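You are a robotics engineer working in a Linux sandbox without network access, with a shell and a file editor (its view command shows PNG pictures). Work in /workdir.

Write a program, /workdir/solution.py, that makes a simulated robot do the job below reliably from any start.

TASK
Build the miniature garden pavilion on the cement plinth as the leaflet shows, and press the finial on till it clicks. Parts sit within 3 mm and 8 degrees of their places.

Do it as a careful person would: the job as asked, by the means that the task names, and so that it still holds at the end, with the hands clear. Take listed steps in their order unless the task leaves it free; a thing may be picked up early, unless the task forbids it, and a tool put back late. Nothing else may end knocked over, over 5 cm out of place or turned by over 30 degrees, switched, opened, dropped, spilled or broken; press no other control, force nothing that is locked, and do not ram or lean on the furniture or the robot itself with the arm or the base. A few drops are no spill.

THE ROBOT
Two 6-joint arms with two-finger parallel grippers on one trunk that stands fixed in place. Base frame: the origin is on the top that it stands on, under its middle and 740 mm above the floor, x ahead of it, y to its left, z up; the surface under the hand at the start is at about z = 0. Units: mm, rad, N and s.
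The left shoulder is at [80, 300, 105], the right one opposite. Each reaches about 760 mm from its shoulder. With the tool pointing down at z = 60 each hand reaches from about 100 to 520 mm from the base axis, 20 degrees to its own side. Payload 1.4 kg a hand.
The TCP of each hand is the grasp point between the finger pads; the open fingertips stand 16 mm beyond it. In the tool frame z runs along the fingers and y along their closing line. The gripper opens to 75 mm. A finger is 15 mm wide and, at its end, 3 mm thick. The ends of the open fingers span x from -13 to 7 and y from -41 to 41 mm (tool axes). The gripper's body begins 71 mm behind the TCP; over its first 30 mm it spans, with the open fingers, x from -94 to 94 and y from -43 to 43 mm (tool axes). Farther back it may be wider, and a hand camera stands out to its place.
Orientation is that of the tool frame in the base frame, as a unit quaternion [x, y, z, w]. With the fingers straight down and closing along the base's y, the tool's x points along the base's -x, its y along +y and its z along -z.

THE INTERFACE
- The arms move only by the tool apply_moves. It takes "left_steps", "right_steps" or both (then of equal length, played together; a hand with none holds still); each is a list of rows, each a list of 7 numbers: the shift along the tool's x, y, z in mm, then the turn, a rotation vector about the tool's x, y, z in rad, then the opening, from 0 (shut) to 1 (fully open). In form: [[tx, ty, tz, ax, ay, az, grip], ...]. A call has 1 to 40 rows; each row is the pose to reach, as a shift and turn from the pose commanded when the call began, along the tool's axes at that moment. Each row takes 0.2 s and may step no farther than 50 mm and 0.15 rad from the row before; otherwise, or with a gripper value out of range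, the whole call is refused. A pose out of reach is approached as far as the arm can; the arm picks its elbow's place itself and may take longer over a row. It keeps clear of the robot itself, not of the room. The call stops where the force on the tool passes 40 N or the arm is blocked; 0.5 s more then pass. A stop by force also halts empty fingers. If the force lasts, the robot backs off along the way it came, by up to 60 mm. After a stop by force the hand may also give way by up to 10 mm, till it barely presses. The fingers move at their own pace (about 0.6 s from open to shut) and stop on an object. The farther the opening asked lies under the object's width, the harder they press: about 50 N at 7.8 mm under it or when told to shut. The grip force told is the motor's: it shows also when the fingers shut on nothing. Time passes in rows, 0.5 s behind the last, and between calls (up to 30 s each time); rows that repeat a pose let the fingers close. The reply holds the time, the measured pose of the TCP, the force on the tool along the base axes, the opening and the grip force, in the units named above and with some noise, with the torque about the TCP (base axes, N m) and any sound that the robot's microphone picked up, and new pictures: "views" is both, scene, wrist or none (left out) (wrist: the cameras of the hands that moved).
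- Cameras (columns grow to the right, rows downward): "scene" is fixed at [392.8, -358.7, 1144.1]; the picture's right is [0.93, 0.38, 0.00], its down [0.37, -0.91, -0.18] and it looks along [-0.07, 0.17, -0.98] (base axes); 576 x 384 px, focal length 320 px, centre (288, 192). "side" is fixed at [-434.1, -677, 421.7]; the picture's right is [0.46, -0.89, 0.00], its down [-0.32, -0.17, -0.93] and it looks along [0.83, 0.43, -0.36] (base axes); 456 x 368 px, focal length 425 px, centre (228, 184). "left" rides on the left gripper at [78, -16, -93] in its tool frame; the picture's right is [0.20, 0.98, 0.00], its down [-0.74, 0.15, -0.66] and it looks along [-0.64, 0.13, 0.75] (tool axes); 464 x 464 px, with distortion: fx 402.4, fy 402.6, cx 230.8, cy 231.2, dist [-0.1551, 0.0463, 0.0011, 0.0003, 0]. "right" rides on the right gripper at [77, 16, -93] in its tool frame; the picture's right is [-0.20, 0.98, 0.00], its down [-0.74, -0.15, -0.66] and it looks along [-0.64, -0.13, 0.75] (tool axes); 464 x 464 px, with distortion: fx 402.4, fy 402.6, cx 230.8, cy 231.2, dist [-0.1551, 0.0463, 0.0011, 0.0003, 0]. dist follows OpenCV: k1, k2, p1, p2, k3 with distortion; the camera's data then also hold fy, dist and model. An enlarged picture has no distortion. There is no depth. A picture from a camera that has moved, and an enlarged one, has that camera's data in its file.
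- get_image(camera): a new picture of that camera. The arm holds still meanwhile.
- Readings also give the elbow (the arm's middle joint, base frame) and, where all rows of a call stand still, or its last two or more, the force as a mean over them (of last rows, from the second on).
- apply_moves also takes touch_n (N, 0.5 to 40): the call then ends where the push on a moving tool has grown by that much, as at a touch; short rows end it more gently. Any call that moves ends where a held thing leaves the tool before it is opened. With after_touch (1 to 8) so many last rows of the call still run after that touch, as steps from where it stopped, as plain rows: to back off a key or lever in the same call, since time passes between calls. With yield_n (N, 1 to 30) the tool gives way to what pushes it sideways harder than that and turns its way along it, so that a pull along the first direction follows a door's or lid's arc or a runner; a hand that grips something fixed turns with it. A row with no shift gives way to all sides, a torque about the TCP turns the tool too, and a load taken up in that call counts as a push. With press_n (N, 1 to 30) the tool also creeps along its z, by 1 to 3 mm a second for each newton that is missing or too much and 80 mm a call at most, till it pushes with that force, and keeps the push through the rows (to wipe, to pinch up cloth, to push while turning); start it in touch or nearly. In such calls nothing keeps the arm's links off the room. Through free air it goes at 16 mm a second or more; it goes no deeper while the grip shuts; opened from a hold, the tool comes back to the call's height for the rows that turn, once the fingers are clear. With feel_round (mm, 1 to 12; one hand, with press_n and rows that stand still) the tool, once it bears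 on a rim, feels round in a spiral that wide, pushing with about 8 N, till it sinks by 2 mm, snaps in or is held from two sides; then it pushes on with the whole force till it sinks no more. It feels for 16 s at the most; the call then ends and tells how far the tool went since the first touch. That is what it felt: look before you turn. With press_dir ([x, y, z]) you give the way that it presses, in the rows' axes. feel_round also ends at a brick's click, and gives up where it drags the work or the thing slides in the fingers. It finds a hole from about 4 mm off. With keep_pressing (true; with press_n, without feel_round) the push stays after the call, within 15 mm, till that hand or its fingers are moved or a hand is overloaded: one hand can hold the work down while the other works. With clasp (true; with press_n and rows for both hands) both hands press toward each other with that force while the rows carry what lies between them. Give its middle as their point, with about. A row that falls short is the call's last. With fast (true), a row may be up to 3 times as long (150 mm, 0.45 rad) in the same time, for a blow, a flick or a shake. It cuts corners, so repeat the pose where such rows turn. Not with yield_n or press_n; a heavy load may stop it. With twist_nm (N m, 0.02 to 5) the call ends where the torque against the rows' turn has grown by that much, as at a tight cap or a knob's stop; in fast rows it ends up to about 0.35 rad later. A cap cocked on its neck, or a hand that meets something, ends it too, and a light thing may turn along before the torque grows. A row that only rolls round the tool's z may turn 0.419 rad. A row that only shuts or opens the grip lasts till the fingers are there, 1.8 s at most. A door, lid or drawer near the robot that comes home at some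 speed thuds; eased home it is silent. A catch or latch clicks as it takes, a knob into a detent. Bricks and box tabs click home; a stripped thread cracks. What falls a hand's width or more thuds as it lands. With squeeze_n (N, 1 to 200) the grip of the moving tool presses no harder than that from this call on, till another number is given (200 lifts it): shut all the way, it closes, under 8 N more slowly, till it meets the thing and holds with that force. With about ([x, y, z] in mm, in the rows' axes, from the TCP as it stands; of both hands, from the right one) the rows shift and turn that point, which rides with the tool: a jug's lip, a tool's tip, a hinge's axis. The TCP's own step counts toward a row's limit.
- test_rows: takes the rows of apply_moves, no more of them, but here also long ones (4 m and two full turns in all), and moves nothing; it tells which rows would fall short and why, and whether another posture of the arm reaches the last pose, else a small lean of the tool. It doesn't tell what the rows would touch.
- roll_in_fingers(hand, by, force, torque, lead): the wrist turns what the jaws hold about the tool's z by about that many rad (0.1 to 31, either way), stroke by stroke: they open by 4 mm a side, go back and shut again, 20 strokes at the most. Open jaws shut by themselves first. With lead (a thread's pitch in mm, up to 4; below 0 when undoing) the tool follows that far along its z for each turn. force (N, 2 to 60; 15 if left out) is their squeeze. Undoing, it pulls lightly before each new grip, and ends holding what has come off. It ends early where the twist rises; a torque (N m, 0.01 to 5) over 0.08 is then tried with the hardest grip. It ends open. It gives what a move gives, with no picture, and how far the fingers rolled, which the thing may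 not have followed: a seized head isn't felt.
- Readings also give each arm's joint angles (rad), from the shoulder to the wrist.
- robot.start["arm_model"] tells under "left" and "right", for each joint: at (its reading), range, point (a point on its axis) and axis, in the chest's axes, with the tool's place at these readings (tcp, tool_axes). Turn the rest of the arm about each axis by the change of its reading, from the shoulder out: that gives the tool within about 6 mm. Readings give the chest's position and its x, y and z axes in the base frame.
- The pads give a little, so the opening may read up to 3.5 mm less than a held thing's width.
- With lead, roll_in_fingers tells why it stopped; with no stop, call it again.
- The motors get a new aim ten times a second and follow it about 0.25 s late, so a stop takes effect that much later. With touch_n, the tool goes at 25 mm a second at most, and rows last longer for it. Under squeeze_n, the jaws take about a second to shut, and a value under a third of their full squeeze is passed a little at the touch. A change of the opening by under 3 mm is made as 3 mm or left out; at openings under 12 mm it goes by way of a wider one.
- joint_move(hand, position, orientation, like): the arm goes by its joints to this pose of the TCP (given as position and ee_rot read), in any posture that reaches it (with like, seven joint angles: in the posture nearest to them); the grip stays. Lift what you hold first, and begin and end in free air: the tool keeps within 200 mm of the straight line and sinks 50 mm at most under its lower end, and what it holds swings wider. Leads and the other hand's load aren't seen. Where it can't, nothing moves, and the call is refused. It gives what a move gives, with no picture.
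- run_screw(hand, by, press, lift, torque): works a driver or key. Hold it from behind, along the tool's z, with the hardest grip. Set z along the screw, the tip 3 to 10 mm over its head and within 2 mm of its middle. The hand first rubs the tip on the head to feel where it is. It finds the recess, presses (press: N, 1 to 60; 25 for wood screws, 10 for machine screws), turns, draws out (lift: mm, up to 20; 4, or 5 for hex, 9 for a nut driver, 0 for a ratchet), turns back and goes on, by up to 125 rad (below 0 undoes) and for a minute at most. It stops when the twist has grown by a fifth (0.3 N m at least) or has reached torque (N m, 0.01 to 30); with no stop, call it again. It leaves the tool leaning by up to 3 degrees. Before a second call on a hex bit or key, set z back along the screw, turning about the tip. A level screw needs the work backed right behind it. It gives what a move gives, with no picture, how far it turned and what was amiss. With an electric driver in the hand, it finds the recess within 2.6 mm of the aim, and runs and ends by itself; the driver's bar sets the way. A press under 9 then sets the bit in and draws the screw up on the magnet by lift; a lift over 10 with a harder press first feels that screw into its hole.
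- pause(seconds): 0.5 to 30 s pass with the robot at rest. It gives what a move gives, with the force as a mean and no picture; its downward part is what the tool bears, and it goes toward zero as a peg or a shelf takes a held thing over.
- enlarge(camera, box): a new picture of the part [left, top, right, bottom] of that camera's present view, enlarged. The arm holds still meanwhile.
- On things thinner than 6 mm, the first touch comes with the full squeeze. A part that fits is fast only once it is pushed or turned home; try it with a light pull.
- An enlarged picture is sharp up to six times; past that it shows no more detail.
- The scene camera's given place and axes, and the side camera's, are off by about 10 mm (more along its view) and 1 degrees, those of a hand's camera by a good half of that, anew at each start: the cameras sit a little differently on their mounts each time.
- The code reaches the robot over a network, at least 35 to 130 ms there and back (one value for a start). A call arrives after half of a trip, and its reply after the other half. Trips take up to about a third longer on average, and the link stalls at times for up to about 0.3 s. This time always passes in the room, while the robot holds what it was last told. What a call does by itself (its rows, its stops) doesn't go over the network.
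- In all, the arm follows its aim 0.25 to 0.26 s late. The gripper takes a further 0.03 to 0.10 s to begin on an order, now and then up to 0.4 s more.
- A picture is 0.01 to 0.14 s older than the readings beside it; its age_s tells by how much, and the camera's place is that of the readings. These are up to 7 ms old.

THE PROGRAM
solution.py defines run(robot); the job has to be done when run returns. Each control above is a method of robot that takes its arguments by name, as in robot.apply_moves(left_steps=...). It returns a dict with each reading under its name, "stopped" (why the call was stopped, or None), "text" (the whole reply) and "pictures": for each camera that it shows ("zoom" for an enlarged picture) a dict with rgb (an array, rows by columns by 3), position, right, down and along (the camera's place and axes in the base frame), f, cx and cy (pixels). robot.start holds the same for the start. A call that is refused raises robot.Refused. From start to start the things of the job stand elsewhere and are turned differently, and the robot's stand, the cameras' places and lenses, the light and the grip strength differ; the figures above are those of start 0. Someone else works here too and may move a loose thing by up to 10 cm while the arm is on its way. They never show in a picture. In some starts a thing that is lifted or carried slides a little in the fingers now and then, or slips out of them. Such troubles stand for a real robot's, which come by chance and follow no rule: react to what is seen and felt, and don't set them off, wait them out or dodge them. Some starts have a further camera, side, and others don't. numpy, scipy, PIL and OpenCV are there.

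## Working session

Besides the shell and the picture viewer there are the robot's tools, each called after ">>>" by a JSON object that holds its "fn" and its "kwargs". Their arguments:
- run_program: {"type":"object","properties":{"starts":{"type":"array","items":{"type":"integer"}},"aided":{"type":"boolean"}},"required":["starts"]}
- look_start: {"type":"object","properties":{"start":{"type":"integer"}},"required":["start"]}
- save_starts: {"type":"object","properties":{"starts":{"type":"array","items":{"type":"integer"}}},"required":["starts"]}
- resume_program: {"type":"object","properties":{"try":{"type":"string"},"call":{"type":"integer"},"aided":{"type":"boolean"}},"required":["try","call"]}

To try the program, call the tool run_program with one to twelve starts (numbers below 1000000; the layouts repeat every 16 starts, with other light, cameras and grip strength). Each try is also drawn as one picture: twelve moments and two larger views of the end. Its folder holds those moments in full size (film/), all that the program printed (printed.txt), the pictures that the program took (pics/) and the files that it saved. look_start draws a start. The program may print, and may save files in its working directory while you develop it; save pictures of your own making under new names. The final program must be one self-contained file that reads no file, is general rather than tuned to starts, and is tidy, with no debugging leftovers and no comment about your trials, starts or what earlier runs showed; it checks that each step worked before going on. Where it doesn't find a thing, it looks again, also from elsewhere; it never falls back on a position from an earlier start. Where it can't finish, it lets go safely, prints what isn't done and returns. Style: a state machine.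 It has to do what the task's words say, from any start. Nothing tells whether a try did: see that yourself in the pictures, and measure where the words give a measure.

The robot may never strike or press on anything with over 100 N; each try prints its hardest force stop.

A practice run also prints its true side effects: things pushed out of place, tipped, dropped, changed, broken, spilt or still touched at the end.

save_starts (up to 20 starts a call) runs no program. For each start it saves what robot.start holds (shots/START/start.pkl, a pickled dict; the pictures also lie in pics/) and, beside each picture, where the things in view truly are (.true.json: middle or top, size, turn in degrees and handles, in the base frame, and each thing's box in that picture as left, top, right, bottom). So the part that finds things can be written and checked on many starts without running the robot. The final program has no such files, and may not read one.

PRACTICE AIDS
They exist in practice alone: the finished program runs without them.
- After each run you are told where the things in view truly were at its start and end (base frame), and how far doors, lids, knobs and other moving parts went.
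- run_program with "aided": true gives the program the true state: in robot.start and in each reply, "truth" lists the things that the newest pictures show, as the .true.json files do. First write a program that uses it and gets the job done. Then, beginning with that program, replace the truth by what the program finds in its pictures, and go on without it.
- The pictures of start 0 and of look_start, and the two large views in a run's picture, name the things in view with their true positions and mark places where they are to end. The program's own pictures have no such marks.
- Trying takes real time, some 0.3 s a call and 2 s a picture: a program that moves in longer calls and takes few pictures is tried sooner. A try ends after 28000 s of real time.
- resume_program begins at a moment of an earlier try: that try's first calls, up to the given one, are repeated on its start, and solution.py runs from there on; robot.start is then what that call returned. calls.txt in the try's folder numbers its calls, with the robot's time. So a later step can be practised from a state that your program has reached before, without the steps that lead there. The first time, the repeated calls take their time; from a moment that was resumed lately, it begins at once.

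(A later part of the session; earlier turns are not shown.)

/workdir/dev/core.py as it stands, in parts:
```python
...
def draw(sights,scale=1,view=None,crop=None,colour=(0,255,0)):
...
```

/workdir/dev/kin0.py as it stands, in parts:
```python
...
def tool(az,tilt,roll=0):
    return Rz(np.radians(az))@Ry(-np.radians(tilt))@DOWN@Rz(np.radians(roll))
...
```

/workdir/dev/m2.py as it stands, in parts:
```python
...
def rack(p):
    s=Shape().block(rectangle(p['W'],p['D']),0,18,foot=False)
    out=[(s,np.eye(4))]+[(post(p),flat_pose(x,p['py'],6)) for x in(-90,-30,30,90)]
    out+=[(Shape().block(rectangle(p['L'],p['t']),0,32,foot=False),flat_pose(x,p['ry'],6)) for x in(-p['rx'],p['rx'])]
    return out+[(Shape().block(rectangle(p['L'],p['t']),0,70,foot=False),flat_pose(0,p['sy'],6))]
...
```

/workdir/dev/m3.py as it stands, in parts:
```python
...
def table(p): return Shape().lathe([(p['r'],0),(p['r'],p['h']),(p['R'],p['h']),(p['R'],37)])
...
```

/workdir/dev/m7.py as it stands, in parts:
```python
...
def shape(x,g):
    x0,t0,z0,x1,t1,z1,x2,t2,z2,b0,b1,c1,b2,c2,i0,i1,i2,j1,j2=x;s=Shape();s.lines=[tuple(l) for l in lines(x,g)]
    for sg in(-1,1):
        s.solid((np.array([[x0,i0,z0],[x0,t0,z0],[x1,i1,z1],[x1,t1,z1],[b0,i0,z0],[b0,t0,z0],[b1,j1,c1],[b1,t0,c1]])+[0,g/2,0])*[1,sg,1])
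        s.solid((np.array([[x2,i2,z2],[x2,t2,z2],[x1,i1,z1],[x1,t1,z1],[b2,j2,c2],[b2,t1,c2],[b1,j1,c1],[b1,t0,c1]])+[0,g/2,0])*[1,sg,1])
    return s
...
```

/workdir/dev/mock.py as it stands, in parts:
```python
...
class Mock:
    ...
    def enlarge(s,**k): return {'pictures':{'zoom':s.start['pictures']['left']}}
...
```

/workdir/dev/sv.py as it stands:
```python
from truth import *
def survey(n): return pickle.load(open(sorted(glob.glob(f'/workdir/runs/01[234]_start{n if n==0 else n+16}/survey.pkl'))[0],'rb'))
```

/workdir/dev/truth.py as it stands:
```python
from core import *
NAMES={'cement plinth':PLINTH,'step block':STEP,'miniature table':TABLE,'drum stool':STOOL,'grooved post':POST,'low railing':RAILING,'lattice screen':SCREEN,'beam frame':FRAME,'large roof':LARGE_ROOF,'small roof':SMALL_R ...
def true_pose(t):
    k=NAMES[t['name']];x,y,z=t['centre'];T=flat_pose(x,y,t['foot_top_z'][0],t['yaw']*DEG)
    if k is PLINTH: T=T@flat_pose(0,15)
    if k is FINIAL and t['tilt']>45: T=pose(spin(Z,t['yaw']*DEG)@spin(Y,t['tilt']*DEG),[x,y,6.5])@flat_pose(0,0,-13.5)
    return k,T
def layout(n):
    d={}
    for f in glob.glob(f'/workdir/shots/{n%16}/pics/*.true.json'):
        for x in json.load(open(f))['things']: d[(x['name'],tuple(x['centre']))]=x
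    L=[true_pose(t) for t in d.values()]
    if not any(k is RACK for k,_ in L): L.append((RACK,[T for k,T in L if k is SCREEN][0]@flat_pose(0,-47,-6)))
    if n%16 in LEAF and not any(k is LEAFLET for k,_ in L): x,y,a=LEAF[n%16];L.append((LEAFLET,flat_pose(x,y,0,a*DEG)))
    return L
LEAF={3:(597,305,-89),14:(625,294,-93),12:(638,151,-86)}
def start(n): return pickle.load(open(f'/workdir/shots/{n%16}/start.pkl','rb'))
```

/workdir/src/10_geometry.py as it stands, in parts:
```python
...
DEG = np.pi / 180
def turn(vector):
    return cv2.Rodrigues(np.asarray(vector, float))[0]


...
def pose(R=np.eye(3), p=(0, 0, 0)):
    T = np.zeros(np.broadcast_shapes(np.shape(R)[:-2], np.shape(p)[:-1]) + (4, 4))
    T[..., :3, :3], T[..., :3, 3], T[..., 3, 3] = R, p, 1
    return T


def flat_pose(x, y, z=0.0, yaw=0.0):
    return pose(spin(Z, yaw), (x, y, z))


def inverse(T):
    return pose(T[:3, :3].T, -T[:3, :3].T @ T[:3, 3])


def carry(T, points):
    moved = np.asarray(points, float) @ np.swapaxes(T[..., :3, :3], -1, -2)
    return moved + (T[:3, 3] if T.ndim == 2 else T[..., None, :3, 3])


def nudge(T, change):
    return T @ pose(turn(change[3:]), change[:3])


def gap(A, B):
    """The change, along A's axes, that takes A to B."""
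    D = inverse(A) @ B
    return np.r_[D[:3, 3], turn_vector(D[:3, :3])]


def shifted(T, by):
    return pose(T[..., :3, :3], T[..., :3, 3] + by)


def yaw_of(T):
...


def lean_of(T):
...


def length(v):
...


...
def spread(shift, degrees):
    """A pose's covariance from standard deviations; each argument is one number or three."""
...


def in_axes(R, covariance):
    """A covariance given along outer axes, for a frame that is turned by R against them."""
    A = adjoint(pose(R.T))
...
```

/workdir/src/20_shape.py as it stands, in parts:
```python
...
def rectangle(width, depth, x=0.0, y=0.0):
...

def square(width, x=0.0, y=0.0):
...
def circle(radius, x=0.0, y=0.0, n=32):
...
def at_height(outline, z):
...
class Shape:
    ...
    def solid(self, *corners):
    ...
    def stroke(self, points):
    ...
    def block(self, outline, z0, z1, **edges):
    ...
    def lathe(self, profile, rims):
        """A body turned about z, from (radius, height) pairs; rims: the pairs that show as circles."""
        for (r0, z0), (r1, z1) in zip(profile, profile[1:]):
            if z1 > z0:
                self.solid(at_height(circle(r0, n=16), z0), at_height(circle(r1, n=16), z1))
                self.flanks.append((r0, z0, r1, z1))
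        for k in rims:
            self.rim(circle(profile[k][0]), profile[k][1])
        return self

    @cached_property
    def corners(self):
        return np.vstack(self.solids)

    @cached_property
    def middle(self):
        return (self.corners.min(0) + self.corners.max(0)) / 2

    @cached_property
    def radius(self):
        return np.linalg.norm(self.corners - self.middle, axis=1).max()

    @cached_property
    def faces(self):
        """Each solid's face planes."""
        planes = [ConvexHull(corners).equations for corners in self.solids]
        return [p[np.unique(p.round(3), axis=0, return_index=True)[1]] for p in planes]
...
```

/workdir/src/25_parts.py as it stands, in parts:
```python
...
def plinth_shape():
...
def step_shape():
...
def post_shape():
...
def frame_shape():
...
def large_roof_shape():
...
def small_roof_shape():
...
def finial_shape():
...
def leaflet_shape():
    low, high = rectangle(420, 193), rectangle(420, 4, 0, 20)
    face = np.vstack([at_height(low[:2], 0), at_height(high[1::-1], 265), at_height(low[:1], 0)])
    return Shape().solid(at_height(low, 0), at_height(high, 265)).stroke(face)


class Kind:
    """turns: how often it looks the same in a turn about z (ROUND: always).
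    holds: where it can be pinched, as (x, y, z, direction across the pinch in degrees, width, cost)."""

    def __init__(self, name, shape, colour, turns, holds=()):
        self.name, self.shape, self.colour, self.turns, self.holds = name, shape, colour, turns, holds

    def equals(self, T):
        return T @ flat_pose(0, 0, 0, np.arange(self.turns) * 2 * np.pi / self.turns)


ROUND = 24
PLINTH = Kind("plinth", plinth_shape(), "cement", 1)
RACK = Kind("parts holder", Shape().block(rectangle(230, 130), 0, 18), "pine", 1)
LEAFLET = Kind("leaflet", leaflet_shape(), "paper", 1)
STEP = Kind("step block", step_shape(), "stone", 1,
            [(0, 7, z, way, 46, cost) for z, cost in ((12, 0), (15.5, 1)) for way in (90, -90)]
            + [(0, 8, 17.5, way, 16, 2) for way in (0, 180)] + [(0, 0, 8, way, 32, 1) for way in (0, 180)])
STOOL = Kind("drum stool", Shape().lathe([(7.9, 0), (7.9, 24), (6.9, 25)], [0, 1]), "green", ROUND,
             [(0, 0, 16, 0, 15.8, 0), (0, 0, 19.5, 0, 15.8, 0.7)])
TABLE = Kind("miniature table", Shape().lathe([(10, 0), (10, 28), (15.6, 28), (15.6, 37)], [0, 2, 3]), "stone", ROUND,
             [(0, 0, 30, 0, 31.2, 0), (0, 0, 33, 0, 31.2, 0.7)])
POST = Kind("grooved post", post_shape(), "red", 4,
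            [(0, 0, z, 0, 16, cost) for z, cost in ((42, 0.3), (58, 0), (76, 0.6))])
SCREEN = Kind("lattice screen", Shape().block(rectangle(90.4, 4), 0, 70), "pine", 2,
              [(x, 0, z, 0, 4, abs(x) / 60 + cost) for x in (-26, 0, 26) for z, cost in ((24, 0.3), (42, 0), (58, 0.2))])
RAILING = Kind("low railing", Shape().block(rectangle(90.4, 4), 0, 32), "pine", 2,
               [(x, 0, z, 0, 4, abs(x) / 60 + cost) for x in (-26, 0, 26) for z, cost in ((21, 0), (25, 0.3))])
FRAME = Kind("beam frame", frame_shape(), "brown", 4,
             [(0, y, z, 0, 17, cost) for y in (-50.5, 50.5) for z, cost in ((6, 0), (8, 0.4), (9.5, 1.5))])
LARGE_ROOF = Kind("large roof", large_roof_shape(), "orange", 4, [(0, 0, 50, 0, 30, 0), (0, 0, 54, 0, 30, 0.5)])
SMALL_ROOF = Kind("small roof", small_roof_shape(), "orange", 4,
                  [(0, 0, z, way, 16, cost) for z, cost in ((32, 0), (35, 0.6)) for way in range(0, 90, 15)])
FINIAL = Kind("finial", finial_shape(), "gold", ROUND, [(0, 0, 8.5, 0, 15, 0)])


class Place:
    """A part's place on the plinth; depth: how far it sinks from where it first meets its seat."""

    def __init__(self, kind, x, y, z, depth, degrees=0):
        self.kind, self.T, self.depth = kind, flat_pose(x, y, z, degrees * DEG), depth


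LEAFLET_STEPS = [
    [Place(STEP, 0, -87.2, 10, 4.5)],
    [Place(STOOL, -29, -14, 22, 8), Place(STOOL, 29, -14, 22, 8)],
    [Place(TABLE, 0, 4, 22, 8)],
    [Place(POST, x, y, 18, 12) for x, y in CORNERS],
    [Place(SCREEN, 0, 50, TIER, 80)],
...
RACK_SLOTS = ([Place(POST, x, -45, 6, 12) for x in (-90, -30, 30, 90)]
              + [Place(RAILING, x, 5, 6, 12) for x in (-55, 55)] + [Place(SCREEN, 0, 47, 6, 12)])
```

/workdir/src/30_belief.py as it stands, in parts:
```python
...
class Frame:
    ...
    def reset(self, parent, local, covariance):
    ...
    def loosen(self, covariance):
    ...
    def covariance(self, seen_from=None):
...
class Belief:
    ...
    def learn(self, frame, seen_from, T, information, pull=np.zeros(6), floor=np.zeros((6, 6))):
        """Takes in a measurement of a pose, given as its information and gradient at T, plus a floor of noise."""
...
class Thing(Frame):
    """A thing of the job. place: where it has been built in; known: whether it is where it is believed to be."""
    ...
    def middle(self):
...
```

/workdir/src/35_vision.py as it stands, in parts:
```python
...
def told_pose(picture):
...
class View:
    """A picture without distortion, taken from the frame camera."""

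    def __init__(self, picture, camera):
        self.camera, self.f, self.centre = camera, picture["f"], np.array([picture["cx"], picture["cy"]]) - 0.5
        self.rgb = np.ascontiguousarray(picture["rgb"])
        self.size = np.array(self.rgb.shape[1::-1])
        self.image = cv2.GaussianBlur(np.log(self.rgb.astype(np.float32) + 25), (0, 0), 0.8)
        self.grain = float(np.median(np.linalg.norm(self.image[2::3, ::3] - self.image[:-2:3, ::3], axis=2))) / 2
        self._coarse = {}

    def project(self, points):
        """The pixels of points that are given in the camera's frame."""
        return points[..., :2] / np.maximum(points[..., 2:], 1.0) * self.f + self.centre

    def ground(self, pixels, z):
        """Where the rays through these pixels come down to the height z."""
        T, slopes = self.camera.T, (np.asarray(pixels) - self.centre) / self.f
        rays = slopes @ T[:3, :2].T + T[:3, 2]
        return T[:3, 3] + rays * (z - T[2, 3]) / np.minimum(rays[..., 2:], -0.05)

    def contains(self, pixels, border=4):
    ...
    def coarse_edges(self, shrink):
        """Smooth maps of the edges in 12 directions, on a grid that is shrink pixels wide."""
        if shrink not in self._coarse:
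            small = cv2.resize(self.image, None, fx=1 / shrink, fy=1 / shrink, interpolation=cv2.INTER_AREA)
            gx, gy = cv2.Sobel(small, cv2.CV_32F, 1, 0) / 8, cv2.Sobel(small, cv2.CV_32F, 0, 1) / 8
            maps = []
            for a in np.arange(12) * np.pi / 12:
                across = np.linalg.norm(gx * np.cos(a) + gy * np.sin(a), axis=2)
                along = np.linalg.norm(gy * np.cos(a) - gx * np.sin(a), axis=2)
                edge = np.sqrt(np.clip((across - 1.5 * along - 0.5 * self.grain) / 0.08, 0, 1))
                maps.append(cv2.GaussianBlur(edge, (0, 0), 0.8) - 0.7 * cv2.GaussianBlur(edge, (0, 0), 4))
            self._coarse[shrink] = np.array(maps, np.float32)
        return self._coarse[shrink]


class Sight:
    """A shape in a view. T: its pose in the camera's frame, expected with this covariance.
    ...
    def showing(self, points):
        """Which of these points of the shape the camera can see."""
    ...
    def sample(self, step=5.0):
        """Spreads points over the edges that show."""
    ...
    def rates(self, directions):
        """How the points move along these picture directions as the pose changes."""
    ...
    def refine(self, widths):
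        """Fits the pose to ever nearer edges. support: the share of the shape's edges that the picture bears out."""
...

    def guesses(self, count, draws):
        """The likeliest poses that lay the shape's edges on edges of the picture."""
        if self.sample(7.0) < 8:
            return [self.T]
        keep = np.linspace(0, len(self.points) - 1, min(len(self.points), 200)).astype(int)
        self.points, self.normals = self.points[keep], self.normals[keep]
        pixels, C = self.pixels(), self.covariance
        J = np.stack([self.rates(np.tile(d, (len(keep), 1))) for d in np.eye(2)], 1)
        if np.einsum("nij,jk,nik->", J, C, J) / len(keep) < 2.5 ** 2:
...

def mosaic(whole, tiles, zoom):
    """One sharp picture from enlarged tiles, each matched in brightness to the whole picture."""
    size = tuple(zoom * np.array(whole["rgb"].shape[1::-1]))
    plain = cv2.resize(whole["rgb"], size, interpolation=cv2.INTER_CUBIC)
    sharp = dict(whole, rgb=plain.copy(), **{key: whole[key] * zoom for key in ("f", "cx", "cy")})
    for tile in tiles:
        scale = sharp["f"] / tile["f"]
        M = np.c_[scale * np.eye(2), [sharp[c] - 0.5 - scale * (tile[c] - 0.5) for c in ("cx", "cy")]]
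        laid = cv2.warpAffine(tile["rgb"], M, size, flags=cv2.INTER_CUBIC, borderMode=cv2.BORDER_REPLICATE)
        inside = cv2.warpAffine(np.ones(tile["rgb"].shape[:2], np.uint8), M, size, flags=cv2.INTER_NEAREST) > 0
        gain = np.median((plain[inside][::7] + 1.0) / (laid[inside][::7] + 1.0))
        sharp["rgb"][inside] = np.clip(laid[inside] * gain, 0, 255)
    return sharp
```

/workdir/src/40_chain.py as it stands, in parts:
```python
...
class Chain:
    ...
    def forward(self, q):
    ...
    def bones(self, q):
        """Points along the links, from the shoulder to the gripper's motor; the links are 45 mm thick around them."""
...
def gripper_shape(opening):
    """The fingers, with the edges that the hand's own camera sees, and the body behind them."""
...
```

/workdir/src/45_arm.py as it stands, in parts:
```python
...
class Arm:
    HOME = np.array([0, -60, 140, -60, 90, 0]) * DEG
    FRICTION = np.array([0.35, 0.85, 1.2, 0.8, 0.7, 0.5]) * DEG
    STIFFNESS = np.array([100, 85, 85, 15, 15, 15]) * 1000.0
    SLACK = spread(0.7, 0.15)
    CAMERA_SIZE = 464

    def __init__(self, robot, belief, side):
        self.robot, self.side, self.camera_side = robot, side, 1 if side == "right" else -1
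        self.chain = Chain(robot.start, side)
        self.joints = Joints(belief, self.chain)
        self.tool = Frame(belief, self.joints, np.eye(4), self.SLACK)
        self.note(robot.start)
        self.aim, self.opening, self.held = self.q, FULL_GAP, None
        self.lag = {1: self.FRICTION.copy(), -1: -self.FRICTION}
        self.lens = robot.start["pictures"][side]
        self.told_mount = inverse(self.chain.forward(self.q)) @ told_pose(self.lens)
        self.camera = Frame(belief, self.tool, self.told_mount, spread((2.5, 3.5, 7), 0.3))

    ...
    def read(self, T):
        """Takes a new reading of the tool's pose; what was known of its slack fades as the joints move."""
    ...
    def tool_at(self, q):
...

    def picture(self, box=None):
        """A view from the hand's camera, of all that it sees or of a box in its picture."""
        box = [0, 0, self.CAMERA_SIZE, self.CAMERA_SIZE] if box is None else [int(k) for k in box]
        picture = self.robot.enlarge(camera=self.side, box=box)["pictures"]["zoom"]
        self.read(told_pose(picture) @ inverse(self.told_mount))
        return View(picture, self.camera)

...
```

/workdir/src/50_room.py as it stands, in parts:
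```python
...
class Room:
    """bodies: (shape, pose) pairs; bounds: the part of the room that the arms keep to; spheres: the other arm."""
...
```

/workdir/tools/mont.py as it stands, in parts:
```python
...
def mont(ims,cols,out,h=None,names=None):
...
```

View /workdir/view/m.png

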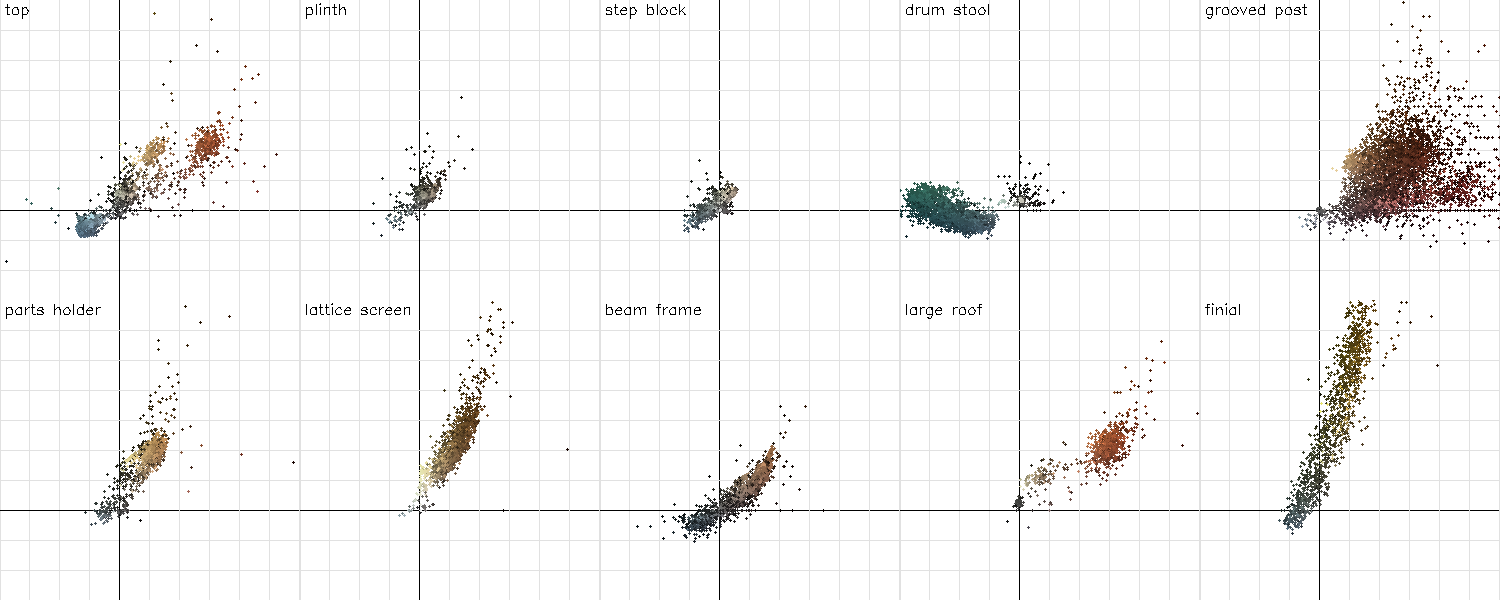

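```bash
cd /workdir && python3 - <<'E'
p='src/25_parts.py';s=open(p).read()
s=s.replace('''    low, high = rectangle(420, 193), rectangle(420, 4, 0, 20)
    face = np.vstack([at_height(low[:2], 0), at_height(high[1::-1], 265), at_height(low[:1], 0)])
    return Shape().solid(at_height(low, 0), at_height(high, 265)).stroke(face)
''','''    low, high = rectangle(420, 193), rectangle(420, 2, 0, 57)
    face = np.vstack([at_height(low[:2], 0), at_height(high[1::-1], 265), at_height(low[:1], 0)])
    return Shape().solid(at_height(low, 0), at_height(high, 265)).stroke(face)


class Colour:
    def __init__(self, hues, saturations, least_light=0):
        self.hues, self.saturations, self.least_light = hues, saturations, least_light

    def mask(self, view):
        hue, saturation, light = view.colours
        return (((hue - self.hues[0]) % 360 <= self.hues[1] - self.hues[0]) & (light > self.least_light)
                & (saturation >= self.saturations[0]) & (saturation <= self.saturations[1]))


GREY = Colour((0, 360), (0, 0.15), 65)
GREEN = Colour((140, 197), (0.25, 9))
RED = Colour((-20, 40), (0.22, 9))
ORANGE = Colour((15, 46), (0.38, 9))
BROWN = Colour((0, 55), (0.11, 0.55))
PINE = Colour((45, 80), (0.18, 9))
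GOLD = Colour((62, 100), (0.3, 9))
''')
for a,b in (('"cement"','GREY'),('"pine"','PINE'),('"paper"','GREY'),('"stone"','GREY'),('"green"','GREEN'),('"red"','RED'),('"brown"','BROWN'),('"orange"','ORANGE'),('"gold"','GOLD')): s=s.replace(a,b)
s=s.replace('''        return T @ flat_pose(0, 0, 0, np.arange(self.turns) * 2 * np.pi / self.turns)
''','''        return T @ flat_pose(0, 0, 0, np.arange(self.turns) * 2 * np.pi / self.turns)

    @cached_property
    def rests(self):
        """The ways in which it can lie on a top, with its middle over the origin; upright comes first."""
        planes, weight = ConvexHull(self.shape.corners).equations, self.shape.skin.mean(0)
        downs = [-Z]
        for normal, offset in zip(planes[:, :3], planes[:, 3]) if self.holds else ():
            stable = (planes @ np.r_[weight - normal * (weight @ normal + offset), 1]).max() < 0.01
            large = (self.shape.corners @ normal + offset > -0.01).sum() > 3 and weight @ normal + offset > -30
            if stable and large and (self.equals(np.eye(4))[:, :3, :3] @ normal @ np.transpose(downs)).max() < 0.97:
                downs.append(normal)
        turns = [pose(Rotation.align_vectors([-Z], [down])[0].as_matrix()) for down in downs]
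        return [shifted(T, -np.r_[carry(T, self.shape.middle)[:2], carry(T, self.shape.corners)[:, 2].min()]) for T in turns]
''')
open(p,'w').write(s)

p='src/20_shape.py';s=open(p).read()
s+='''

class Balls:
    """Something that only ever hides other things."""

    def __init__(self, centres, radius):
        self.centres, self.radius = centres, radius

    def hides(self, points, eye, grow=0.0):
        rays, to = points - eye, self.centres - eye
        share = np.clip(rays @ to.T / (rays ** 2).sum(1)[:, None], 0, 1)
        return (np.linalg.norm(rays[:, None] * share[..., None] - to, axis=2) < self.radius + grow).any(1)
'''
open(p,'w').write(s)

p='src/35_vision.py';s=open(p).read()
s=s.replace('''    def project(self, points):''','''    @cached_property
    def colours(self):
        """Each pixel's hue in degrees, its saturation and its brightness."""
        rgb = cv2.GaussianBlur(self.rgb.astype(np.float32), (0, 0), 0.8)
        red, green, blue = cv2.split(np.log(rgb + 8))
        saturation, hue = cv2.cartToPolar(red - green - 0.01, green - blue - 0.06, angleInDegrees=True)
        return hue, saturation, rgb[..., 1]

    def project(self, points):''')
s=s.replace('''    def ground(self, pixels, z):
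        """Where the rays through these pixels come down to the height z."""
        T, slopes = self.camera.T, (np.asarray(pixels) - self.centre) / self.f
        rays = slopes @ T[:3, :2].T + T[:3, 2]
        return T[:3, 3] + rays * (z - T[2, 3]) / np.minimum(rays[..., 2:], -0.05)
''','''    def at(self, image, points):
        """What an image of this view holds at these points of the room; 0 outside of it."""
        pixels = self.project(carry(inverse(self.camera.T), np.atleast_2d(points))).astype(np.float32)
        pixels = pixels.reshape(len(pixels), -1, 2)
        return cv2.remap(image.astype(np.float32), pixels, None, cv2.INTER_LINEAR).reshape(np.shape(points)[:-1])
''')
old=s[s.index('    def guesses(self, count, draws):'):s.index('def mosaic(')]
new='''    def shares(self, colour):
        """How much of what faces the camera is in sight, and how much of that has this colour."""
        skin = self.shape.skin
        seen = skin[self.showing(skin)]
        if len(seen) < 3:
            return 0.0, 0.0
        facing = (~self.shape.hides(skin, inverse(self.T)[:3, 3])).sum()
        return len(seen) / facing, float(self.view.at(self.view.mask(colour), carry(self.view.camera.T @ self.T, seen)).mean())

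    def guesses(self, draws):
        """Poses that lay the shape's edges on edges of the picture, each with its score, the best first."""
        if self.sample(7.0) < 8:
            return []
        keep = np.linspace(0, len(self.points) - 1, min(len(self.points), 200)).astype(int)
        self.points, self.normals = self.points[keep], self.normals[keep]
        pixels, C = self.pixels(), self.covariance
        J = np.stack([self.rates(np.tile(d, (len(keep), 1))) for d in np.eye(2)], 1)
        slide = J.mean(0)
        S = slide @ C @ slide.T + np.eye(2)
        gain = C @ slide.T @ np.linalg.inv(S)
        shrink = 3 if np.ptp(pixels, axis=0).max() > 130 else 2
        reach = np.minimum(np.ceil(3 * np.sqrt(np.diag(S)) / shrink), View.MARGIN - 2).astype(int) + 1
        grid = np.stack(np.meshgrid(*[np.arange(-r, r + 1) for r in reach]), -1)
        unlikely = 0.004 * np.einsum("...i,ij,...j", grid * shrink, np.linalg.inv(S), grid * shrink)
        windows = np.lib.stride_tricks.sliding_window_view(self.view.coarse_edges(shrink), grid.shape[:2], axis=(1, 2))
        layer = np.round(np.arctan2(self.normals[:, 1], self.normals[:, 0]) * 12 / np.pi).astype(int) % 12
        random, root, found = np.random.default_rng(0), np.linalg.cholesky(C), []
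        for k in range(draws):
            later = k > draws // 2
            change = (found[k % 5][1] if later else 0) + root @ random.normal(size=6) * (0.4 if later else 1.1) * (k > 0)
            change -= gain @ slide @ change
            cells = np.round((pixels + J @ change + 0.5) / shrink - 0.5).astype(int) + View.MARGIN - reach
            cells = np.clip(cells, 0, np.array(windows.shape[2:0:-1]) - 1)
            score = windows[layer, cells[:, 1], cells[:, 0]].mean(0) - unlikely
            best = np.unravel_index(score.argmax(), score.shape)
            found = sorted(found + [(score[best], change + gain @ (grid[best] * shrink))], key=lambda each: -each[0])
        chosen = []
        for score, change in found:
            if all(((J @ (change - other)) ** 2).sum(1).mean() > 9 for _, other in chosen):
                chosen.append((score, change))
        return [(score, nudge(self.T, change)) for score, change in chosen]

    def search(self, count=3, draws=50):
        """Finds the pose from afar."""
        tried = []
        for self.T in [self.T] + [T for _, T in self.guesses(draws)[:count]]:
            self.refine((4.0, 2.2, 1.2))
            tried.append((self.support * min(len(self.points) / 12, 1) - 0.003 * self.strain, self.T))
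        self.T = max(tried, key=lambda each: each[0])[1]
        self.refine((1.2,))
        return self


'''
s=s.replace(old,new)
s=s.replace("self._coarse[shrink] = np.array(maps, np.float32)","self._coarse[shrink] = np.pad(np.array(maps, np.float32), [(0, 0)] + [(self.MARGIN, self.MARGIN)] * 2)")
s=s.replace('''    """A picture without distortion, taken from the frame camera."""
''','''    """A picture without distortion, taken from the frame camera."""
    MARGIN = 60
''')
s=s.replace("        self._coarse = {}\n","        self._coarse, self._masks = {}, {}\n")
s=s.replace('''    def project(self, points):''','''    def mask(self, colour):
        if colour not in self._masks:
            self._masks[colour] = colour.mask(self).astype(np.float32)
        return self._masks[colour]

    def project(self, points):''')
s=s.replace("cv2.remap(image.astype(np.float32), pixels","cv2.remap(image, pixels")
open(p,'w').write(s)
E
cd dev && python3 - <<'E'
from sv import *
for k in NAMES.values(): print(k.name,[(round(lean_of(T)/DEG),T[:3,3].round(1).tolist()) for T in k.rests])
M=pickle.load(open('mosaics.pkl','rb'));ims=[]
for n in range(16):
    m,T=M[n];b=Belief();v=View(m,Frame(b,None,told_pose(m),spread(0,0)))
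    g=np.stack(np.meshgrid(np.arange(-200,1000,5.),np.arange(-1000,1000,5.),[0],indexing='ij'),-1)[:,:,0]
    hue,sat,l=v.colours;top=v.at(Colour((197,245),(.12,.6)).mask(v).astype(np.float32),g)>.5
    top=cv2.morphologyEx(top.astype(np.uint8),cv2.MORPH_OPEN,np.ones((5,5)));P=g[top>0]
    r=cv2.minAreaRect(P[:,:2].astype(np.float32))
    print(n,P.min(0)[:2],P.max(0)[:2],round(r[2],1));ims.append(np.dstack([top*255]*3)[::-1,::-1].astype(np.uint8).copy())
mont(ims,4,'../view/m.png',160)
E
```

```text
plinth [(0, [0.0, 15.0, 0.0])]
step block [(0, [0.0, 0.0, 0.0]), (90, [0.0, 10.0, 16.0]), (153, [0.0, 4.5, 17.9]), (90, [10.0, 0.0, 23.0]), (90, [-10.0, 0.0, 23.0]), (90, [0.0, -10.0, 16.0]), (180, [-0.0, 0.0, 20.0])]
miniature table [(0, [0.0, 0.0, 0.0]), (79, [-17.8, 3.5, 9.6]), (180, [-0.0, 0.0, 37.0])]
drum stool [(0, [0.0, 0.0, 0.0]), (90, [-12.3, 2.4, 7.7]), (180, [-0.0, 0.0, 25.0])]
grooved post [(0, [0.0, 0.0, 0.0]), (90, [50.0, 0.0, 8.0])]
low railing [(0, [0.0, 0.0, 0.0]), (90, [0.0, 16.0, 2.0]), (180, [-0.0, 0.0, 32.0])]
lattice screen [(0, [0.0, 0.0, 0.0]), (90, [0.0, 35.0, 2.0])]
beam frame [(0, [0.0, 0.0, 0.0]), (180, [-0.0, 0.0, 12.0])]
large roof [(0, [0.0, 0.0, 0.0])]
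small roof [(0, [0.0, 0.0, 0.0]), (133, [-17.9, 0.0, 34.2])]
finial [(0, [0.0, 0.0, 0.0]), (99, [-2.6, 13.1, 8.9]), (180, [-0.0, 0.0, 27.0])]
parts holder [(0, [0.0, 0.0, 0.0])]
leaflet [(0, [0.0, 0.0, 0.0])]
0 [ -40. -805.] [750. 460.] 90.0
1 [ -60. -650.] [760. 640.] 89.2
2 [ -50. -810.] [775. 500.] 1.6
3 [-200. -580.] [710. 695.] 90.0
4 [ -70. -780.] [725. 495.] 90.0
5 [ -65. -755.] [720. 515.] 0.0
6 [ -60. -705.] [740. 495.] 0.5
7 [ -55. -755.] [750. 515.] 3.4
8 [ -55. -825.] [750. 460.] 0.0
9 [ -45. -830.] [740. 430.] 0.0
10 [ -40. -450.] [760. 820.] 1.1
11 [ -75. -825.] [725. 640.] 7.2
12 [ -65. -840.] [760. 465.] 0.8
13 [ -35. -755.] [670. 525.] 90.0
14 [ -80. -765.] [725. 515.] 1.0
15 [ -40. -820.] [775. 465.] 0.8
```

View /workdir/view/m.png

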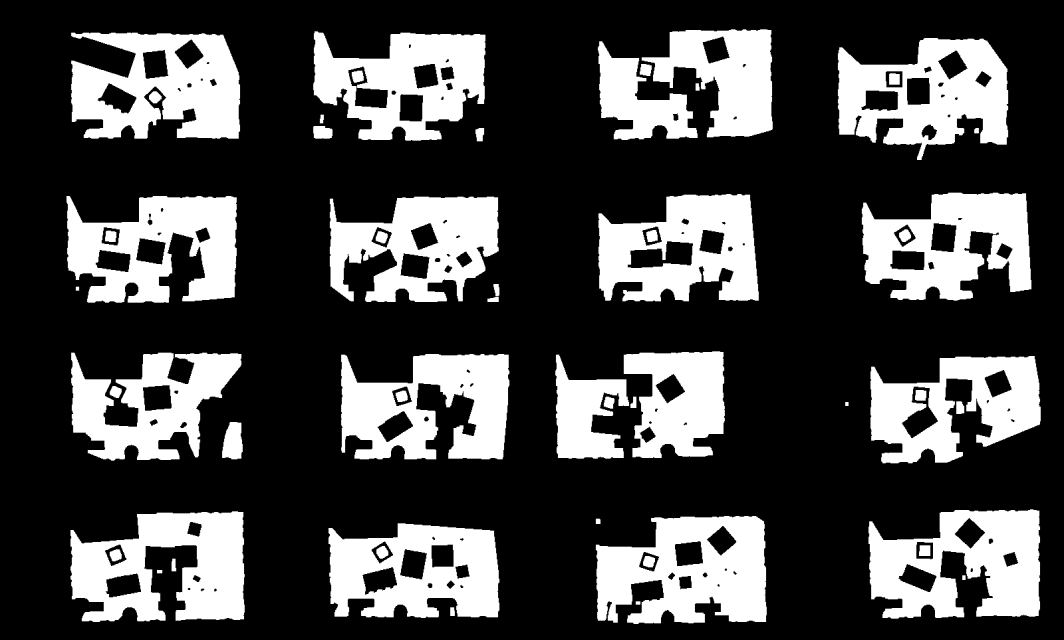

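```bash
cd /workdir && python3 - <<'E'
p='src/25_parts.py';s=open(p).read()
a=s.index('class Kind:');b=s.index('class Place:')
s=s[:a]+'''class Kind:
    """turns: how often it looks the same in a turn about z (ROUND: always).
    holds: where it can be pinched, as (x, y, z, direction across the pinch in degrees, width, cost).
    lying: the turns, in degrees, that take it from upright to the other ways in which it lies still."""

    def __init__(self, name, shape, colour, turns, holds=(), lying=()):
        self.name, self.shape, self.colour, self.turns, self.holds = name, shape, colour, turns, holds
        self.rests = [pose(turn(vector * DEG)) for vector in (0 * Z, *lying)]
        self.rests = [shifted(T, -np.r_[carry(T, shape.middle)[:2], carry(T, shape.corners)[:, 2].min()]) for T in self.rests]

    def equals(self, T):
        return T @ flat_pose(0, 0, 0, np.arange(self.turns) * 2 * np.pi / self.turns)


ROUND = 24
PLINTH = Kind("plinth", plinth_shape(), GREY, 1)
RACK = Kind("parts holder", Shape().block(rectangle(230, 130), 0, 18), PINE, 2)
LEAFLET = Kind("leaflet", leaflet_shape(), GREY, 1)
STEP = Kind("step block", step_shape(), GREY, 1,
            [(0, 7, z, way, 46, cost) for z, cost in ((12, 0), (15.5, 1)) for way in (90, -90)]
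            + [(0, 8, 17.5, way, 16, 2) for way in (0, 180)] + [(0, 0, 8, way, 32, 1) for way in (0, 180)],
            [-90 * X, 90 * Y, -90 * Y])
STOOL = Kind("drum stool", Shape().lathe([(7.9, 0), (7.9, 24), (6.9, 25)], [0, 1]), GREEN, ROUND,
             [(0, 0, 16, 0, 15.8, 0), (0, 0, 19.5, 0, 15.8, 0.7)], [90 * Y])
TABLE = Kind("miniature table", Shape().lathe([(10, 0), (10, 28), (15.6, 28), (15.6, 37)], [0, 2, 3]), GREY, ROUND,
             [(0, 0, 30, 0, 31.2, 0), (0, 0, 33, 0, 31.2, 0.7)], [79 * Y, 180 * Y])
POST = Kind("grooved post", post_shape(), RED, 4,
            [(0, 0, z, 0, 16, cost) for z, cost in ((42, 0.3), (58, 0), (76, 0.6))], [90 * Y])
SCREEN = Kind("lattice screen", Shape().block(rectangle(90.4, 4), 0, 70), PINE, 2,
              [(x, 0, z, 0, 4, abs(x) / 60 + cost) for x in (-26, 0, 26) for z, cost in ((24, 0.3), (42, 0), (58, 0.2))], [90 * X])
RAILING = Kind("low railing", Shape().block(rectangle(90.4, 4), 0, 32), PINE, 2,
               [(x, 0, z, 0, 4, abs(x) / 60 + cost) for x in (-26, 0, 26) for z, cost in ((21, 0), (25, 0.3))], [90 * X])
FRAME = Kind("beam frame", frame_shape(), BROWN, 4,
             [(0, y, z, 0, 17, cost) for y in (-50.5, 50.5) for z, cost in ((6, 0), (8, 0.4), (9.5, 1.5))])
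LARGE_ROOF = Kind("large roof", large_roof_shape(), ORANGE, 4, [(0, 0, 50, 0, 30, 0), (0, 0, 54, 0, 30, 0.5)])
SMALL_ROOF = Kind("small roof", small_roof_shape(), ORANGE, 4,
                  [(0, 0, z, way, 16, cost) for z, cost in ((32, 0), (35, 0.6)) for way in range(0, 90, 15)])
FINIAL = Kind("finial", finial_shape(), GOLD, ROUND, [(0, 0, 8.5, 0, 15, 0)], [97 * Y])


'''+s[b:]
s=s.replace("GREY = Colour","TOP = Colour((197, 245), (0.12, 0.6))\nGREY = Colour")
open(p,'w').write(s)
p='src/35_vision.py';s=open(p).read()
old=s[s.index('    def search(self'):s.index('def mosaic(')]
s=s.replace(old,'''    def blur(self):
        """By how many pixels the edges may lie off where they are expected."""
        J = self.rates(self.normals)
        return np.sqrt(np.einsum("ni,ij,nj->", J, self.covariance, J) / len(J))

    @property
    def merit(self):
        return self.support * min(len(self.points) / 12, 1) - 0.003 * self.strain

    def search(self, count=3, draws=50):
        """Finds the pose, from as far as it may be."""
        if self.sample() >= 6 and self.blur() > 1.5:
            tried = []
            for self.T in [self.T] + [T for _, T in self.guesses(draws)[:count]]:
                self.refine((4.0, 2.2, 1.2))
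                tried.append((self.merit, self.T))
            self.T = max(tried, key=lambda each: each[0])[1]
        self.refine((1.8, 1.2))
        return self


''')
open(p,'w').write(s)
p='src/45_arm.py';s=open(p).read()
s=s.replace("        self.lens = robot.start[\"pictures\"][side]\n        self.told_mount = inverse(self.chain.forward(self.q)) @ told_pose(self.lens)","        self.told_mount = inverse(self.chain.forward(self.q)) @ told_pose(robot.start[\"pictures\"][side])")
s=s.replace('''    def picture(self, box=None):
        """A view from the hand's camera, of all that it sees or of a box in its picture."""
        box = [0, 0, self.CAMERA_SIZE, self.CAMERA_SIZE] if box is None else [int(k) for k in box]
        picture = self.robot.enlarge(camera=self.side, box=box)["pictures"]["zoom"]
''','''    def balls(self, q):
        """Points that fill the arm and its hand, to within 50 mm."""
        hand = np.array([(0, -30, -10), (0, 30, -10), (-55, -30, -60), (-55, 30, -60), (0, 0, -80), (70, 0, -105)])
        return np.concatenate([self.chain.bones(q + self.joints.offsets), carry(self.tool_at(q), hand)], -2)

    def picture(self):
        """A view from the hand's camera; enlarging all of it takes the distortion out."""
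        height, width = self.robot.start["pictures"][self.side]["rgb"].shape[:2]
        picture = self.robot.enlarge(camera=self.side, box=[0, 0, width, height])["pictures"]["zoom"]
''').replace("    CAMERA_SIZE = 464\n","")
open(p,'w').write(s)
E
cat > src/60_world.py <<'E'


# ----------------------------------------------------------------------------
# The things on the table: keeping track of them, and finding them anew.
# ----------------------------------------------------------------------------

def level_grid(low, high, cell, z):
    return np.stack(np.meshgrid(np.arange(low[0], high[0], cell), np.arange(low[1], high[1], cell), z, indexing="ij"), -1)[:, :, 0]


def on_top(T, shift, degrees, play=0.1):
    """The covariance of a pose T that is unsure along the top, and by play against it."""
    return in_axes(T[:3, :3], spread((shift, shift, play), (play, play, degrees)))


class World:
    REACH = np.array([(-100.0, -900.0), (900.0, 900.0)])
    MAST = Shape().block(circle(40, n=12), 0, 900).block(circle(62, n=12), 0, 45)
    ARM_BASE = Shape().block(square(90, -20), 0, 150).block(rectangle(80, 210, -35), 0, 12)

    def __init__(self, robot):
        self.robot, self.belief = robot, Belief()
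        self.arms = [Arm(robot, self.belief, side) for side in ("left", "right")]
        self.scene = Frame(self.belief, None, told_pose(robot.start["pictures"]["scene"]), spread((7, 7, 13), 0.8))
        self.leaflet, self.plinth, self.rack = [Thing(self.belief, kind) for kind in (LEAFLET, PLINTH, RACK)]
        self.parts = [Thing(self.belief, place.kind) for step in LEAFLET_STEPS for place in step]
        self.things = [self.leaflet, self.plinth, self.rack] + sorted(self.parts, key=lambda part: -part.shape.radius)
        self.fixtures = [(self.MAST, np.eye(4))] + [(self.ARM_BASE, flat_pose(*arm.chain.base[:2])) for arm in self.arms]
        self.overview = None

    def held(self, thing):
        return any(arm.held is thing for arm in self.arms)

    def top(self):
        """The corners of the table top, as far as it shows or things stand on it."""
        if self.overview is None:
            return self.REACH
        grid = level_grid(*self.REACH, 10, 0)
        blue = cv2.morphologyEx(self.overview.at(self.overview.mask(TOP), grid), cv2.MORPH_OPEN, np.ones((7, 7))) > 0.5
        points = np.vstack([grid[blue], *(carry(thing.T, thing.shape.corners) for thing in self.things if thing.known)])
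        return np.array([points.min(0)[:2], points.max(0)[:2]])

    def room(self, arm, without=(), extra=()):
        """What this arm has to keep clear of, with the other one at home."""
        bodies = [(thing.shape, thing.T) for thing in self.things if thing.known and not self.held(thing) and thing not in without]
        other = next(each for each in self.arms if each is not arm)
        (_, right), (far, left) = self.top()
        return Room(self.fixtures + bodies + list(extra), [(-380, right - 60), (far, left + 150)], other.balls(other.HOME))

    def sight(self, thing, view):
        """The thing as it is expected in the view, with all that may hide it."""
        back, beside, before = inverse(view.camera.T), [], []
        for other in self.things:
            in_line = Balls(other.middle[None], other.shape.radius).hides(thing.middle[None], view.camera.T[:3, 3], thing.shape.radius)
            if other is thing or not other.known or not in_line[0]:
                continue
            if self.held(thing) or self.held(other):
                before.append((other.shape, back @ other.T, 0.5))
            else:
                beside.append((other.shape, inverse(thing.T) @ other.T, -0.12))
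        for arm in self.arms:
            if view.camera is arm.camera:
                before.append((gripper_shape(round(arm.gap)), back @ arm.tool.T, 0.8))
            else:
                before.append((Balls(arm.balls(arm.q), 45), back, 0))
        return Sight(view, thing.shape, back @ thing.T, thing.covariance(view.camera), beside, before)

    def take_in(self, frame, sight):
        noise = 0.08 + 0.0006 * length(sight.T[:3, 3])
        floor = spread(noise, max(noise / sight.shape.radius / DEG, 0.06))
        self.belief.learn(frame, sight.view.camera, sight.T, sight.information, sight.pull, floor)

    def observe(self, thing, view):
        """Learns from the view. True: the thing is where it should be; False: it is not; None: the view can't tell."""
        sight = self.sight(thing, view)
        if sight.sample() < 14:
            return None
        in_sight, _ = sight.shares(thing.kind.colour)
        sight.search()
        if sight.merit > 0.45 and sight.shares(thing.kind.colour)[1] > 0.2:
            self.take_in(thing, sight)
            return True
        return False if in_sight > 0.25 else None

    def spots(self, kind, view):
        """Where the view shows a patch of this kind's colour and size that nothing else accounts for."""
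        mask, back = view.mask(kind.colour).copy(), inverse(view.camera.T)
        taken = [carry(thing.T, thing.shape.corners) for thing in self.things if thing.known and thing.kind.colour is kind.colour]
        if kind.colour is GREY:
            cube = np.vstack([at_height(square(64), z) for z in (-32, 32)])
            taken += [ball + cube for arm in self.arms if view.camera is not arm.camera for ball in arm.balls(arm.q)]
            taken += [carry(T, solid) for shape, T in self.fixtures for solid in shape.solids]
        for corners in taken:
            if (carry(back, corners)[:, 2] > 10).all():
                cv2.fillConvexPoly(mask, cv2.convexHull(view.project(carry(back, corners)).astype(np.int32)), 0)
        cell = max(kind.shape.radius / 8, 2.5)
        grid = level_grid(*self.top(), cell, min(kind.shape.middle[2], 15))
        level, size = view.at(mask, grid), kind.shape.radius / cell
        score = np.subtract(*(cv2.GaussianBlur(level, (0, 0), size * k, borderType=cv2.BORDER_CONSTANT) for k in (0.5, 1.0)))
        peaks = (score == cv2.dilate(score, np.ones((int(size) + 2,) * 2))) & (score > max(0.025, 0.3 * score.max()))
        return grid[peaks][np.argsort(-score[peaks])[:6]]

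    def find(self, thing, view, rests):
        """Searches all of the view for a thing that lies in one of these ways."""
        kind, tried = thing.kind, []
        self.lose(thing)
        for x, y, _ in self.spots(kind, view):
            guesses = []
            for rest in rests:
                turns = kind.turns if lean_of(rest) < 0.1 else 1
                for yaw in np.arange(0, 2 * np.pi / turns, 15 * DEG if kind.shape.radius < 60 else 7.5 * DEG):
                    T = flat_pose(x, y, 0, yaw) @ rest
                    thing.reset(None, T, on_top(T, 3 + kind.shape.radius / 5, 6))
                    guesses += self.sight(thing, view).guesses(1)
            for _, T in sorted(guesses, key=lambda each: -each[0])[:5]:
                T = view.camera.T @ T
                thing.reset(None, T, on_top(T, 2 + kind.shape.radius / 40, 5, 1))
                sight = self.sight(thing, view).search(1, 12)
                in_sight, coloured = sight.shares(kind.colour)
                tried.append((sight.merit * min(1, in_sight / 0.5, coloured / 0.5), sight))
            if any(merit > 0.75 for merit, _ in tried):
                break
        merit, sight = max(tried, key=lambda each: each[0], default=(0, None))
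        if merit > 0.5:
            self.lay(thing, view.camera.T @ sight.T, 100, 30)
            self.take_in(thing, sight)
        return thing.known

    def lay(self, thing, T, shift, degrees):
        """Takes a thing to lie on the top, in the way that is nearest to T."""
        T, rest = max(((equal, rest) for equal in thing.kind.equals(T) for rest in thing.kind.rests), key=lambda pair: pair[0][2, :3] @ pair[1][2, :3])
        T = flat_pose(*carry(T, thing.shape.middle)[:2], 0, yaw_of(T @ inverse(rest))) @ rest
        thing.reset(None, T, on_top(T, shift, degrees, 0.1 if lean_of(rest) < 0.1 else 0.7))
        thing.known = True

    def lose(self, thing):
        thing.known, thing.place = False, None

    def load_rack(self, view):
        """Takes the posts and panels to stand in the holder, which is turned the way that shows them."""
        def redness(T):
            return sum(view.at(view.mask(RED), carry(T @ slot.T, POST.shape.skin)).mean() for slot in RACK_SLOTS if slot.kind is POST)

        self.rack.reset(None, max(RACK.equals(self.rack.T), key=redness), spread(0, 0))
        self.lay(self.rack, self.rack.T, 100, 30) if False else self.rack.loosen(on_top(self.rack.T, 30, 10))
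        for slot in RACK_SLOTS:
            part = next(part for part in self.parts if part.kind is slot.kind and not part.known)
            part.reset(self.rack, slot.T, spread((0.6, 0.6, 0.3), (0.6, 0.6, 1.5)))
            part.known = True

    def scene_view(self):
        """The scene camera's picture, enlarged piece by piece where it shows the table."""
        whole = self.robot.get_image(camera="scene")["pictures"]["scene"]
        view, tiles = View(whole, self.scene), []
        pixels = view.project(carry(inverse(self.scene.T), level_grid(*self.top(), 20, 30))).reshape(-1, 2)
        step = view.size // 3
        for corner in np.unique(pixels[view.contains(pixels)] // step, axis=0) * step:
            box = np.r_[np.maximum(corner - 3, 0), np.minimum(corner + step + 3, view.size)]
            tiles.append(self.robot.enlarge(camera="scene", box=box.astype(int).tolist())["pictures"]["zoom"])
        return View(mosaic(whole, tiles, 3), self.scene)
E
cat > dev/t_find.py <<'E'
from sv import *
import types
M=pickle.load(open('mosaics.pkl','rb'));ims=[]
for n in map(int,sys.argv[1:]):
    s=survey(n);w=World(types.SimpleNamespace(start=s['start']))
    for a,q in zip(w.arms,s['q']): a.read(a.chain.forward(q))
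    v=w.overview=View(M[n][0],w.scene);L=layout(n);out=[];t0=time.time()
    for t in w.things:
        if t.kind in(POST,SCREEN,RAILING): continue
        t1=time.time();ok=w.find(t,v,t.kind.rests[1:] if t.kind is FINIAL else t.kind.rests[:1])
        if ok and t is w.rack: w.load_rack(v);w.observe(t,v)
    for t in w.things:
        c=[inverse(M[n][1])@T for k,T in L if k is t.kind]
        if not t.known: out.append('-'+t.kind.name);continue
        if not c: continue
        E=inverse(w.scene.T)@t.T
        e=min((length(v.project(carry(E,t.shape.middle))-v.project(carry(T,t.shape.middle))),min(length(gap(E,Q)[3:]) for Q in t.kind.equals(T))/DEG) for T in c)
        if e[0]>3 or e[1]>10: out.append(f'!{t.kind.name} {e[0]:.0f}px {e[1]:.0f}deg')
    print(n,out,f'{time.time()-t0:.1f}s',w.leaflet.T[:2,3].round(),round(yaw_of(w.leaflet.T)/DEG),w.top().round().ravel(),flush=True)
    ims.append(draw([w.sight(t,v) for t in w.things if t.known],.5,colour=(255,0,255)))
mont(ims,2,'../view/m.png')
E
cd dev && python3 t_find.py 0 1 2 3 4 5 6 7 8 9 10 11 12 13 14 15
```

```text
0 ['-finial'] 7.6s [566. 188.] -107 [ -50. -840.  740.  430.]
1 ['-finial'] 6.2s [759. 273.] 89 [ -60. -650.  859.  630.]
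2 ['-small roof', '!miniature table 195px 2deg', '-drum stool'] 7.7s [657. 162.] -89 [ -40. -810.  760.  470.]
3 ['!leaflet 7px 1deg', '-finial', '-drum stool'] 7.4s [609. 329.] -90 [ -80. -570.  710.  700.]
4 ['-large roof', '!step block 105px 147deg'] 8.5s [596. 156.] -89 [-100. -790.  697.  480.]
5 [] 7.1s [638. 259.] -91 [ -50. -750.  740.  520.]
6 ['-drum stool'] 6.6s [624. 222.] -88 [ -60. -680.  730.  520.]
7 ['-beam frame', '-miniature table'] 8.1s [639. 219.] -90 [ -50. -720.  736.  510.]
8 ['!small roof 5px 0deg', '!miniature table 6px 4deg', '-finial', '-drum stool', '-drum stool'] 8.1s [752. 167.] 91 [ -50. -830.  851.  440.]
9 ['-large roof', '!step block 19px 1deg', '-drum stool'] 9.2s [630. 101.] -89 [ -40. -840.  750.  430.]
10 ['-beam frame', '!step block 307px 143deg', '-miniature table', '-finial'] 6.5s [768. 533.] 91 [ -30. -440.  868.  830.]
11 ['-miniature table'] 7.4s [629. 135.] -89 [ -60. -840.  730.  440.]
12 ['-plinth', '-miniature table', '-finial', '!drum stool 169px 1deg'] 8.2s [628. 158.] -84 [ -50. -840.  750.  430.]
13 ['!beam frame 231px 17deg', '-finial', '!drum stool 443px 6deg'] 8.0s [663. 256.] -88 [ -30. -710.  766.  550.]
14 ['-finial'] 6.7s [607. 282.] -91 [ -60. -760.  740.  510.]
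15 ['!step block 296px 119deg', '-finial', '-drum stool'] 7.1s [637. 143.] -89 [ -40. -810.  750.  460.]
```

```bash
cd /workdir/dev && cat > t_find2.py <<'E'
from sv import *
import types
M=pickle.load(open('mosaics.pkl','rb'));ims=[]
for arg in sys.argv[1:]:
    n,name=arg.split(':');n=int(n);s=survey(n);w=World(types.SimpleNamespace(start=s['start']))
    for a,q in zip(w.arms,s['q']): a.read(a.chain.forward(q))
    w.scene.reset(None,M[n][1],spread(1,.1));v=w.overview=View(M[n][0],w.scene);L=layout(n)
    for k,T in L:
        if name in k.name:
            t=[t for t in w.things if t.kind is k][0];t.reset(None,T,on_top(T,2,3,1));g=w.sight(t,v).search()
            sp=w.spots(k,v);print(arg,'merit',round(g.merit,2),len(g.points),np.round(g.shares(k.colour),2),'spots',np.linalg.norm(sp[:,:2]-t.middle[:2],axis=1).round())
            ims.append(draw([g],4 if k.shape.radius<40 else 1,crop=30,colour=(255,0,255)))
mont(ims,8,'../view/m.png',200)
E
python3 t_find2.py 0:finial 1:finial 3:finial 13:finial 14:finial 3:stool 6:stool 13:stool 15:stool 13:frame 7:frame
```

```text
0:finial merit 0.44 19 [1.   0.57] spots [4.]
1:finial merit 0.43 23 [1.   0.61] spots [  5. 433. 635. 465. 542. 502.]
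3:finial merit 0.59 19 [1.   0.63] spots [556. 350. 364.   3. 565. 560.]
13:finial merit 0.48 33 [1.   0.65] spots [5.]
14:finial merit 0.4 19 [1.   0.65] spots [774.   2. 746. 570. 656. 712.]
3:stool merit 0.48 15 [1.   0.53] spots [140. 257.   4. 579. 529. 724.]
3:stool merit 0.62 16 [1.   0.88] spots [  3. 294. 138. 491. 447. 677.]
6:stool merit 0.72 17 [1.   0.53] spots [459.   2. 493. 459.]
6:stool merit 0.83 19 [1.   0.49] spots [  3. 459. 932. 896.]
13:stool merit 0.77 25 [1.   0.73] spots [352.   4.]
15:stool merit 0.77 18 [1.   0.75] spots [  2. 148.]
15:stool merit 0.75 19 [1.   0.75] spots [149.   1.]
13:frame merit 0.9 328 [1.   0.67] spots [200.]
7:frame merit 0.92 347 [1.   0.76] spots [285. 272. 285. 204.]
```

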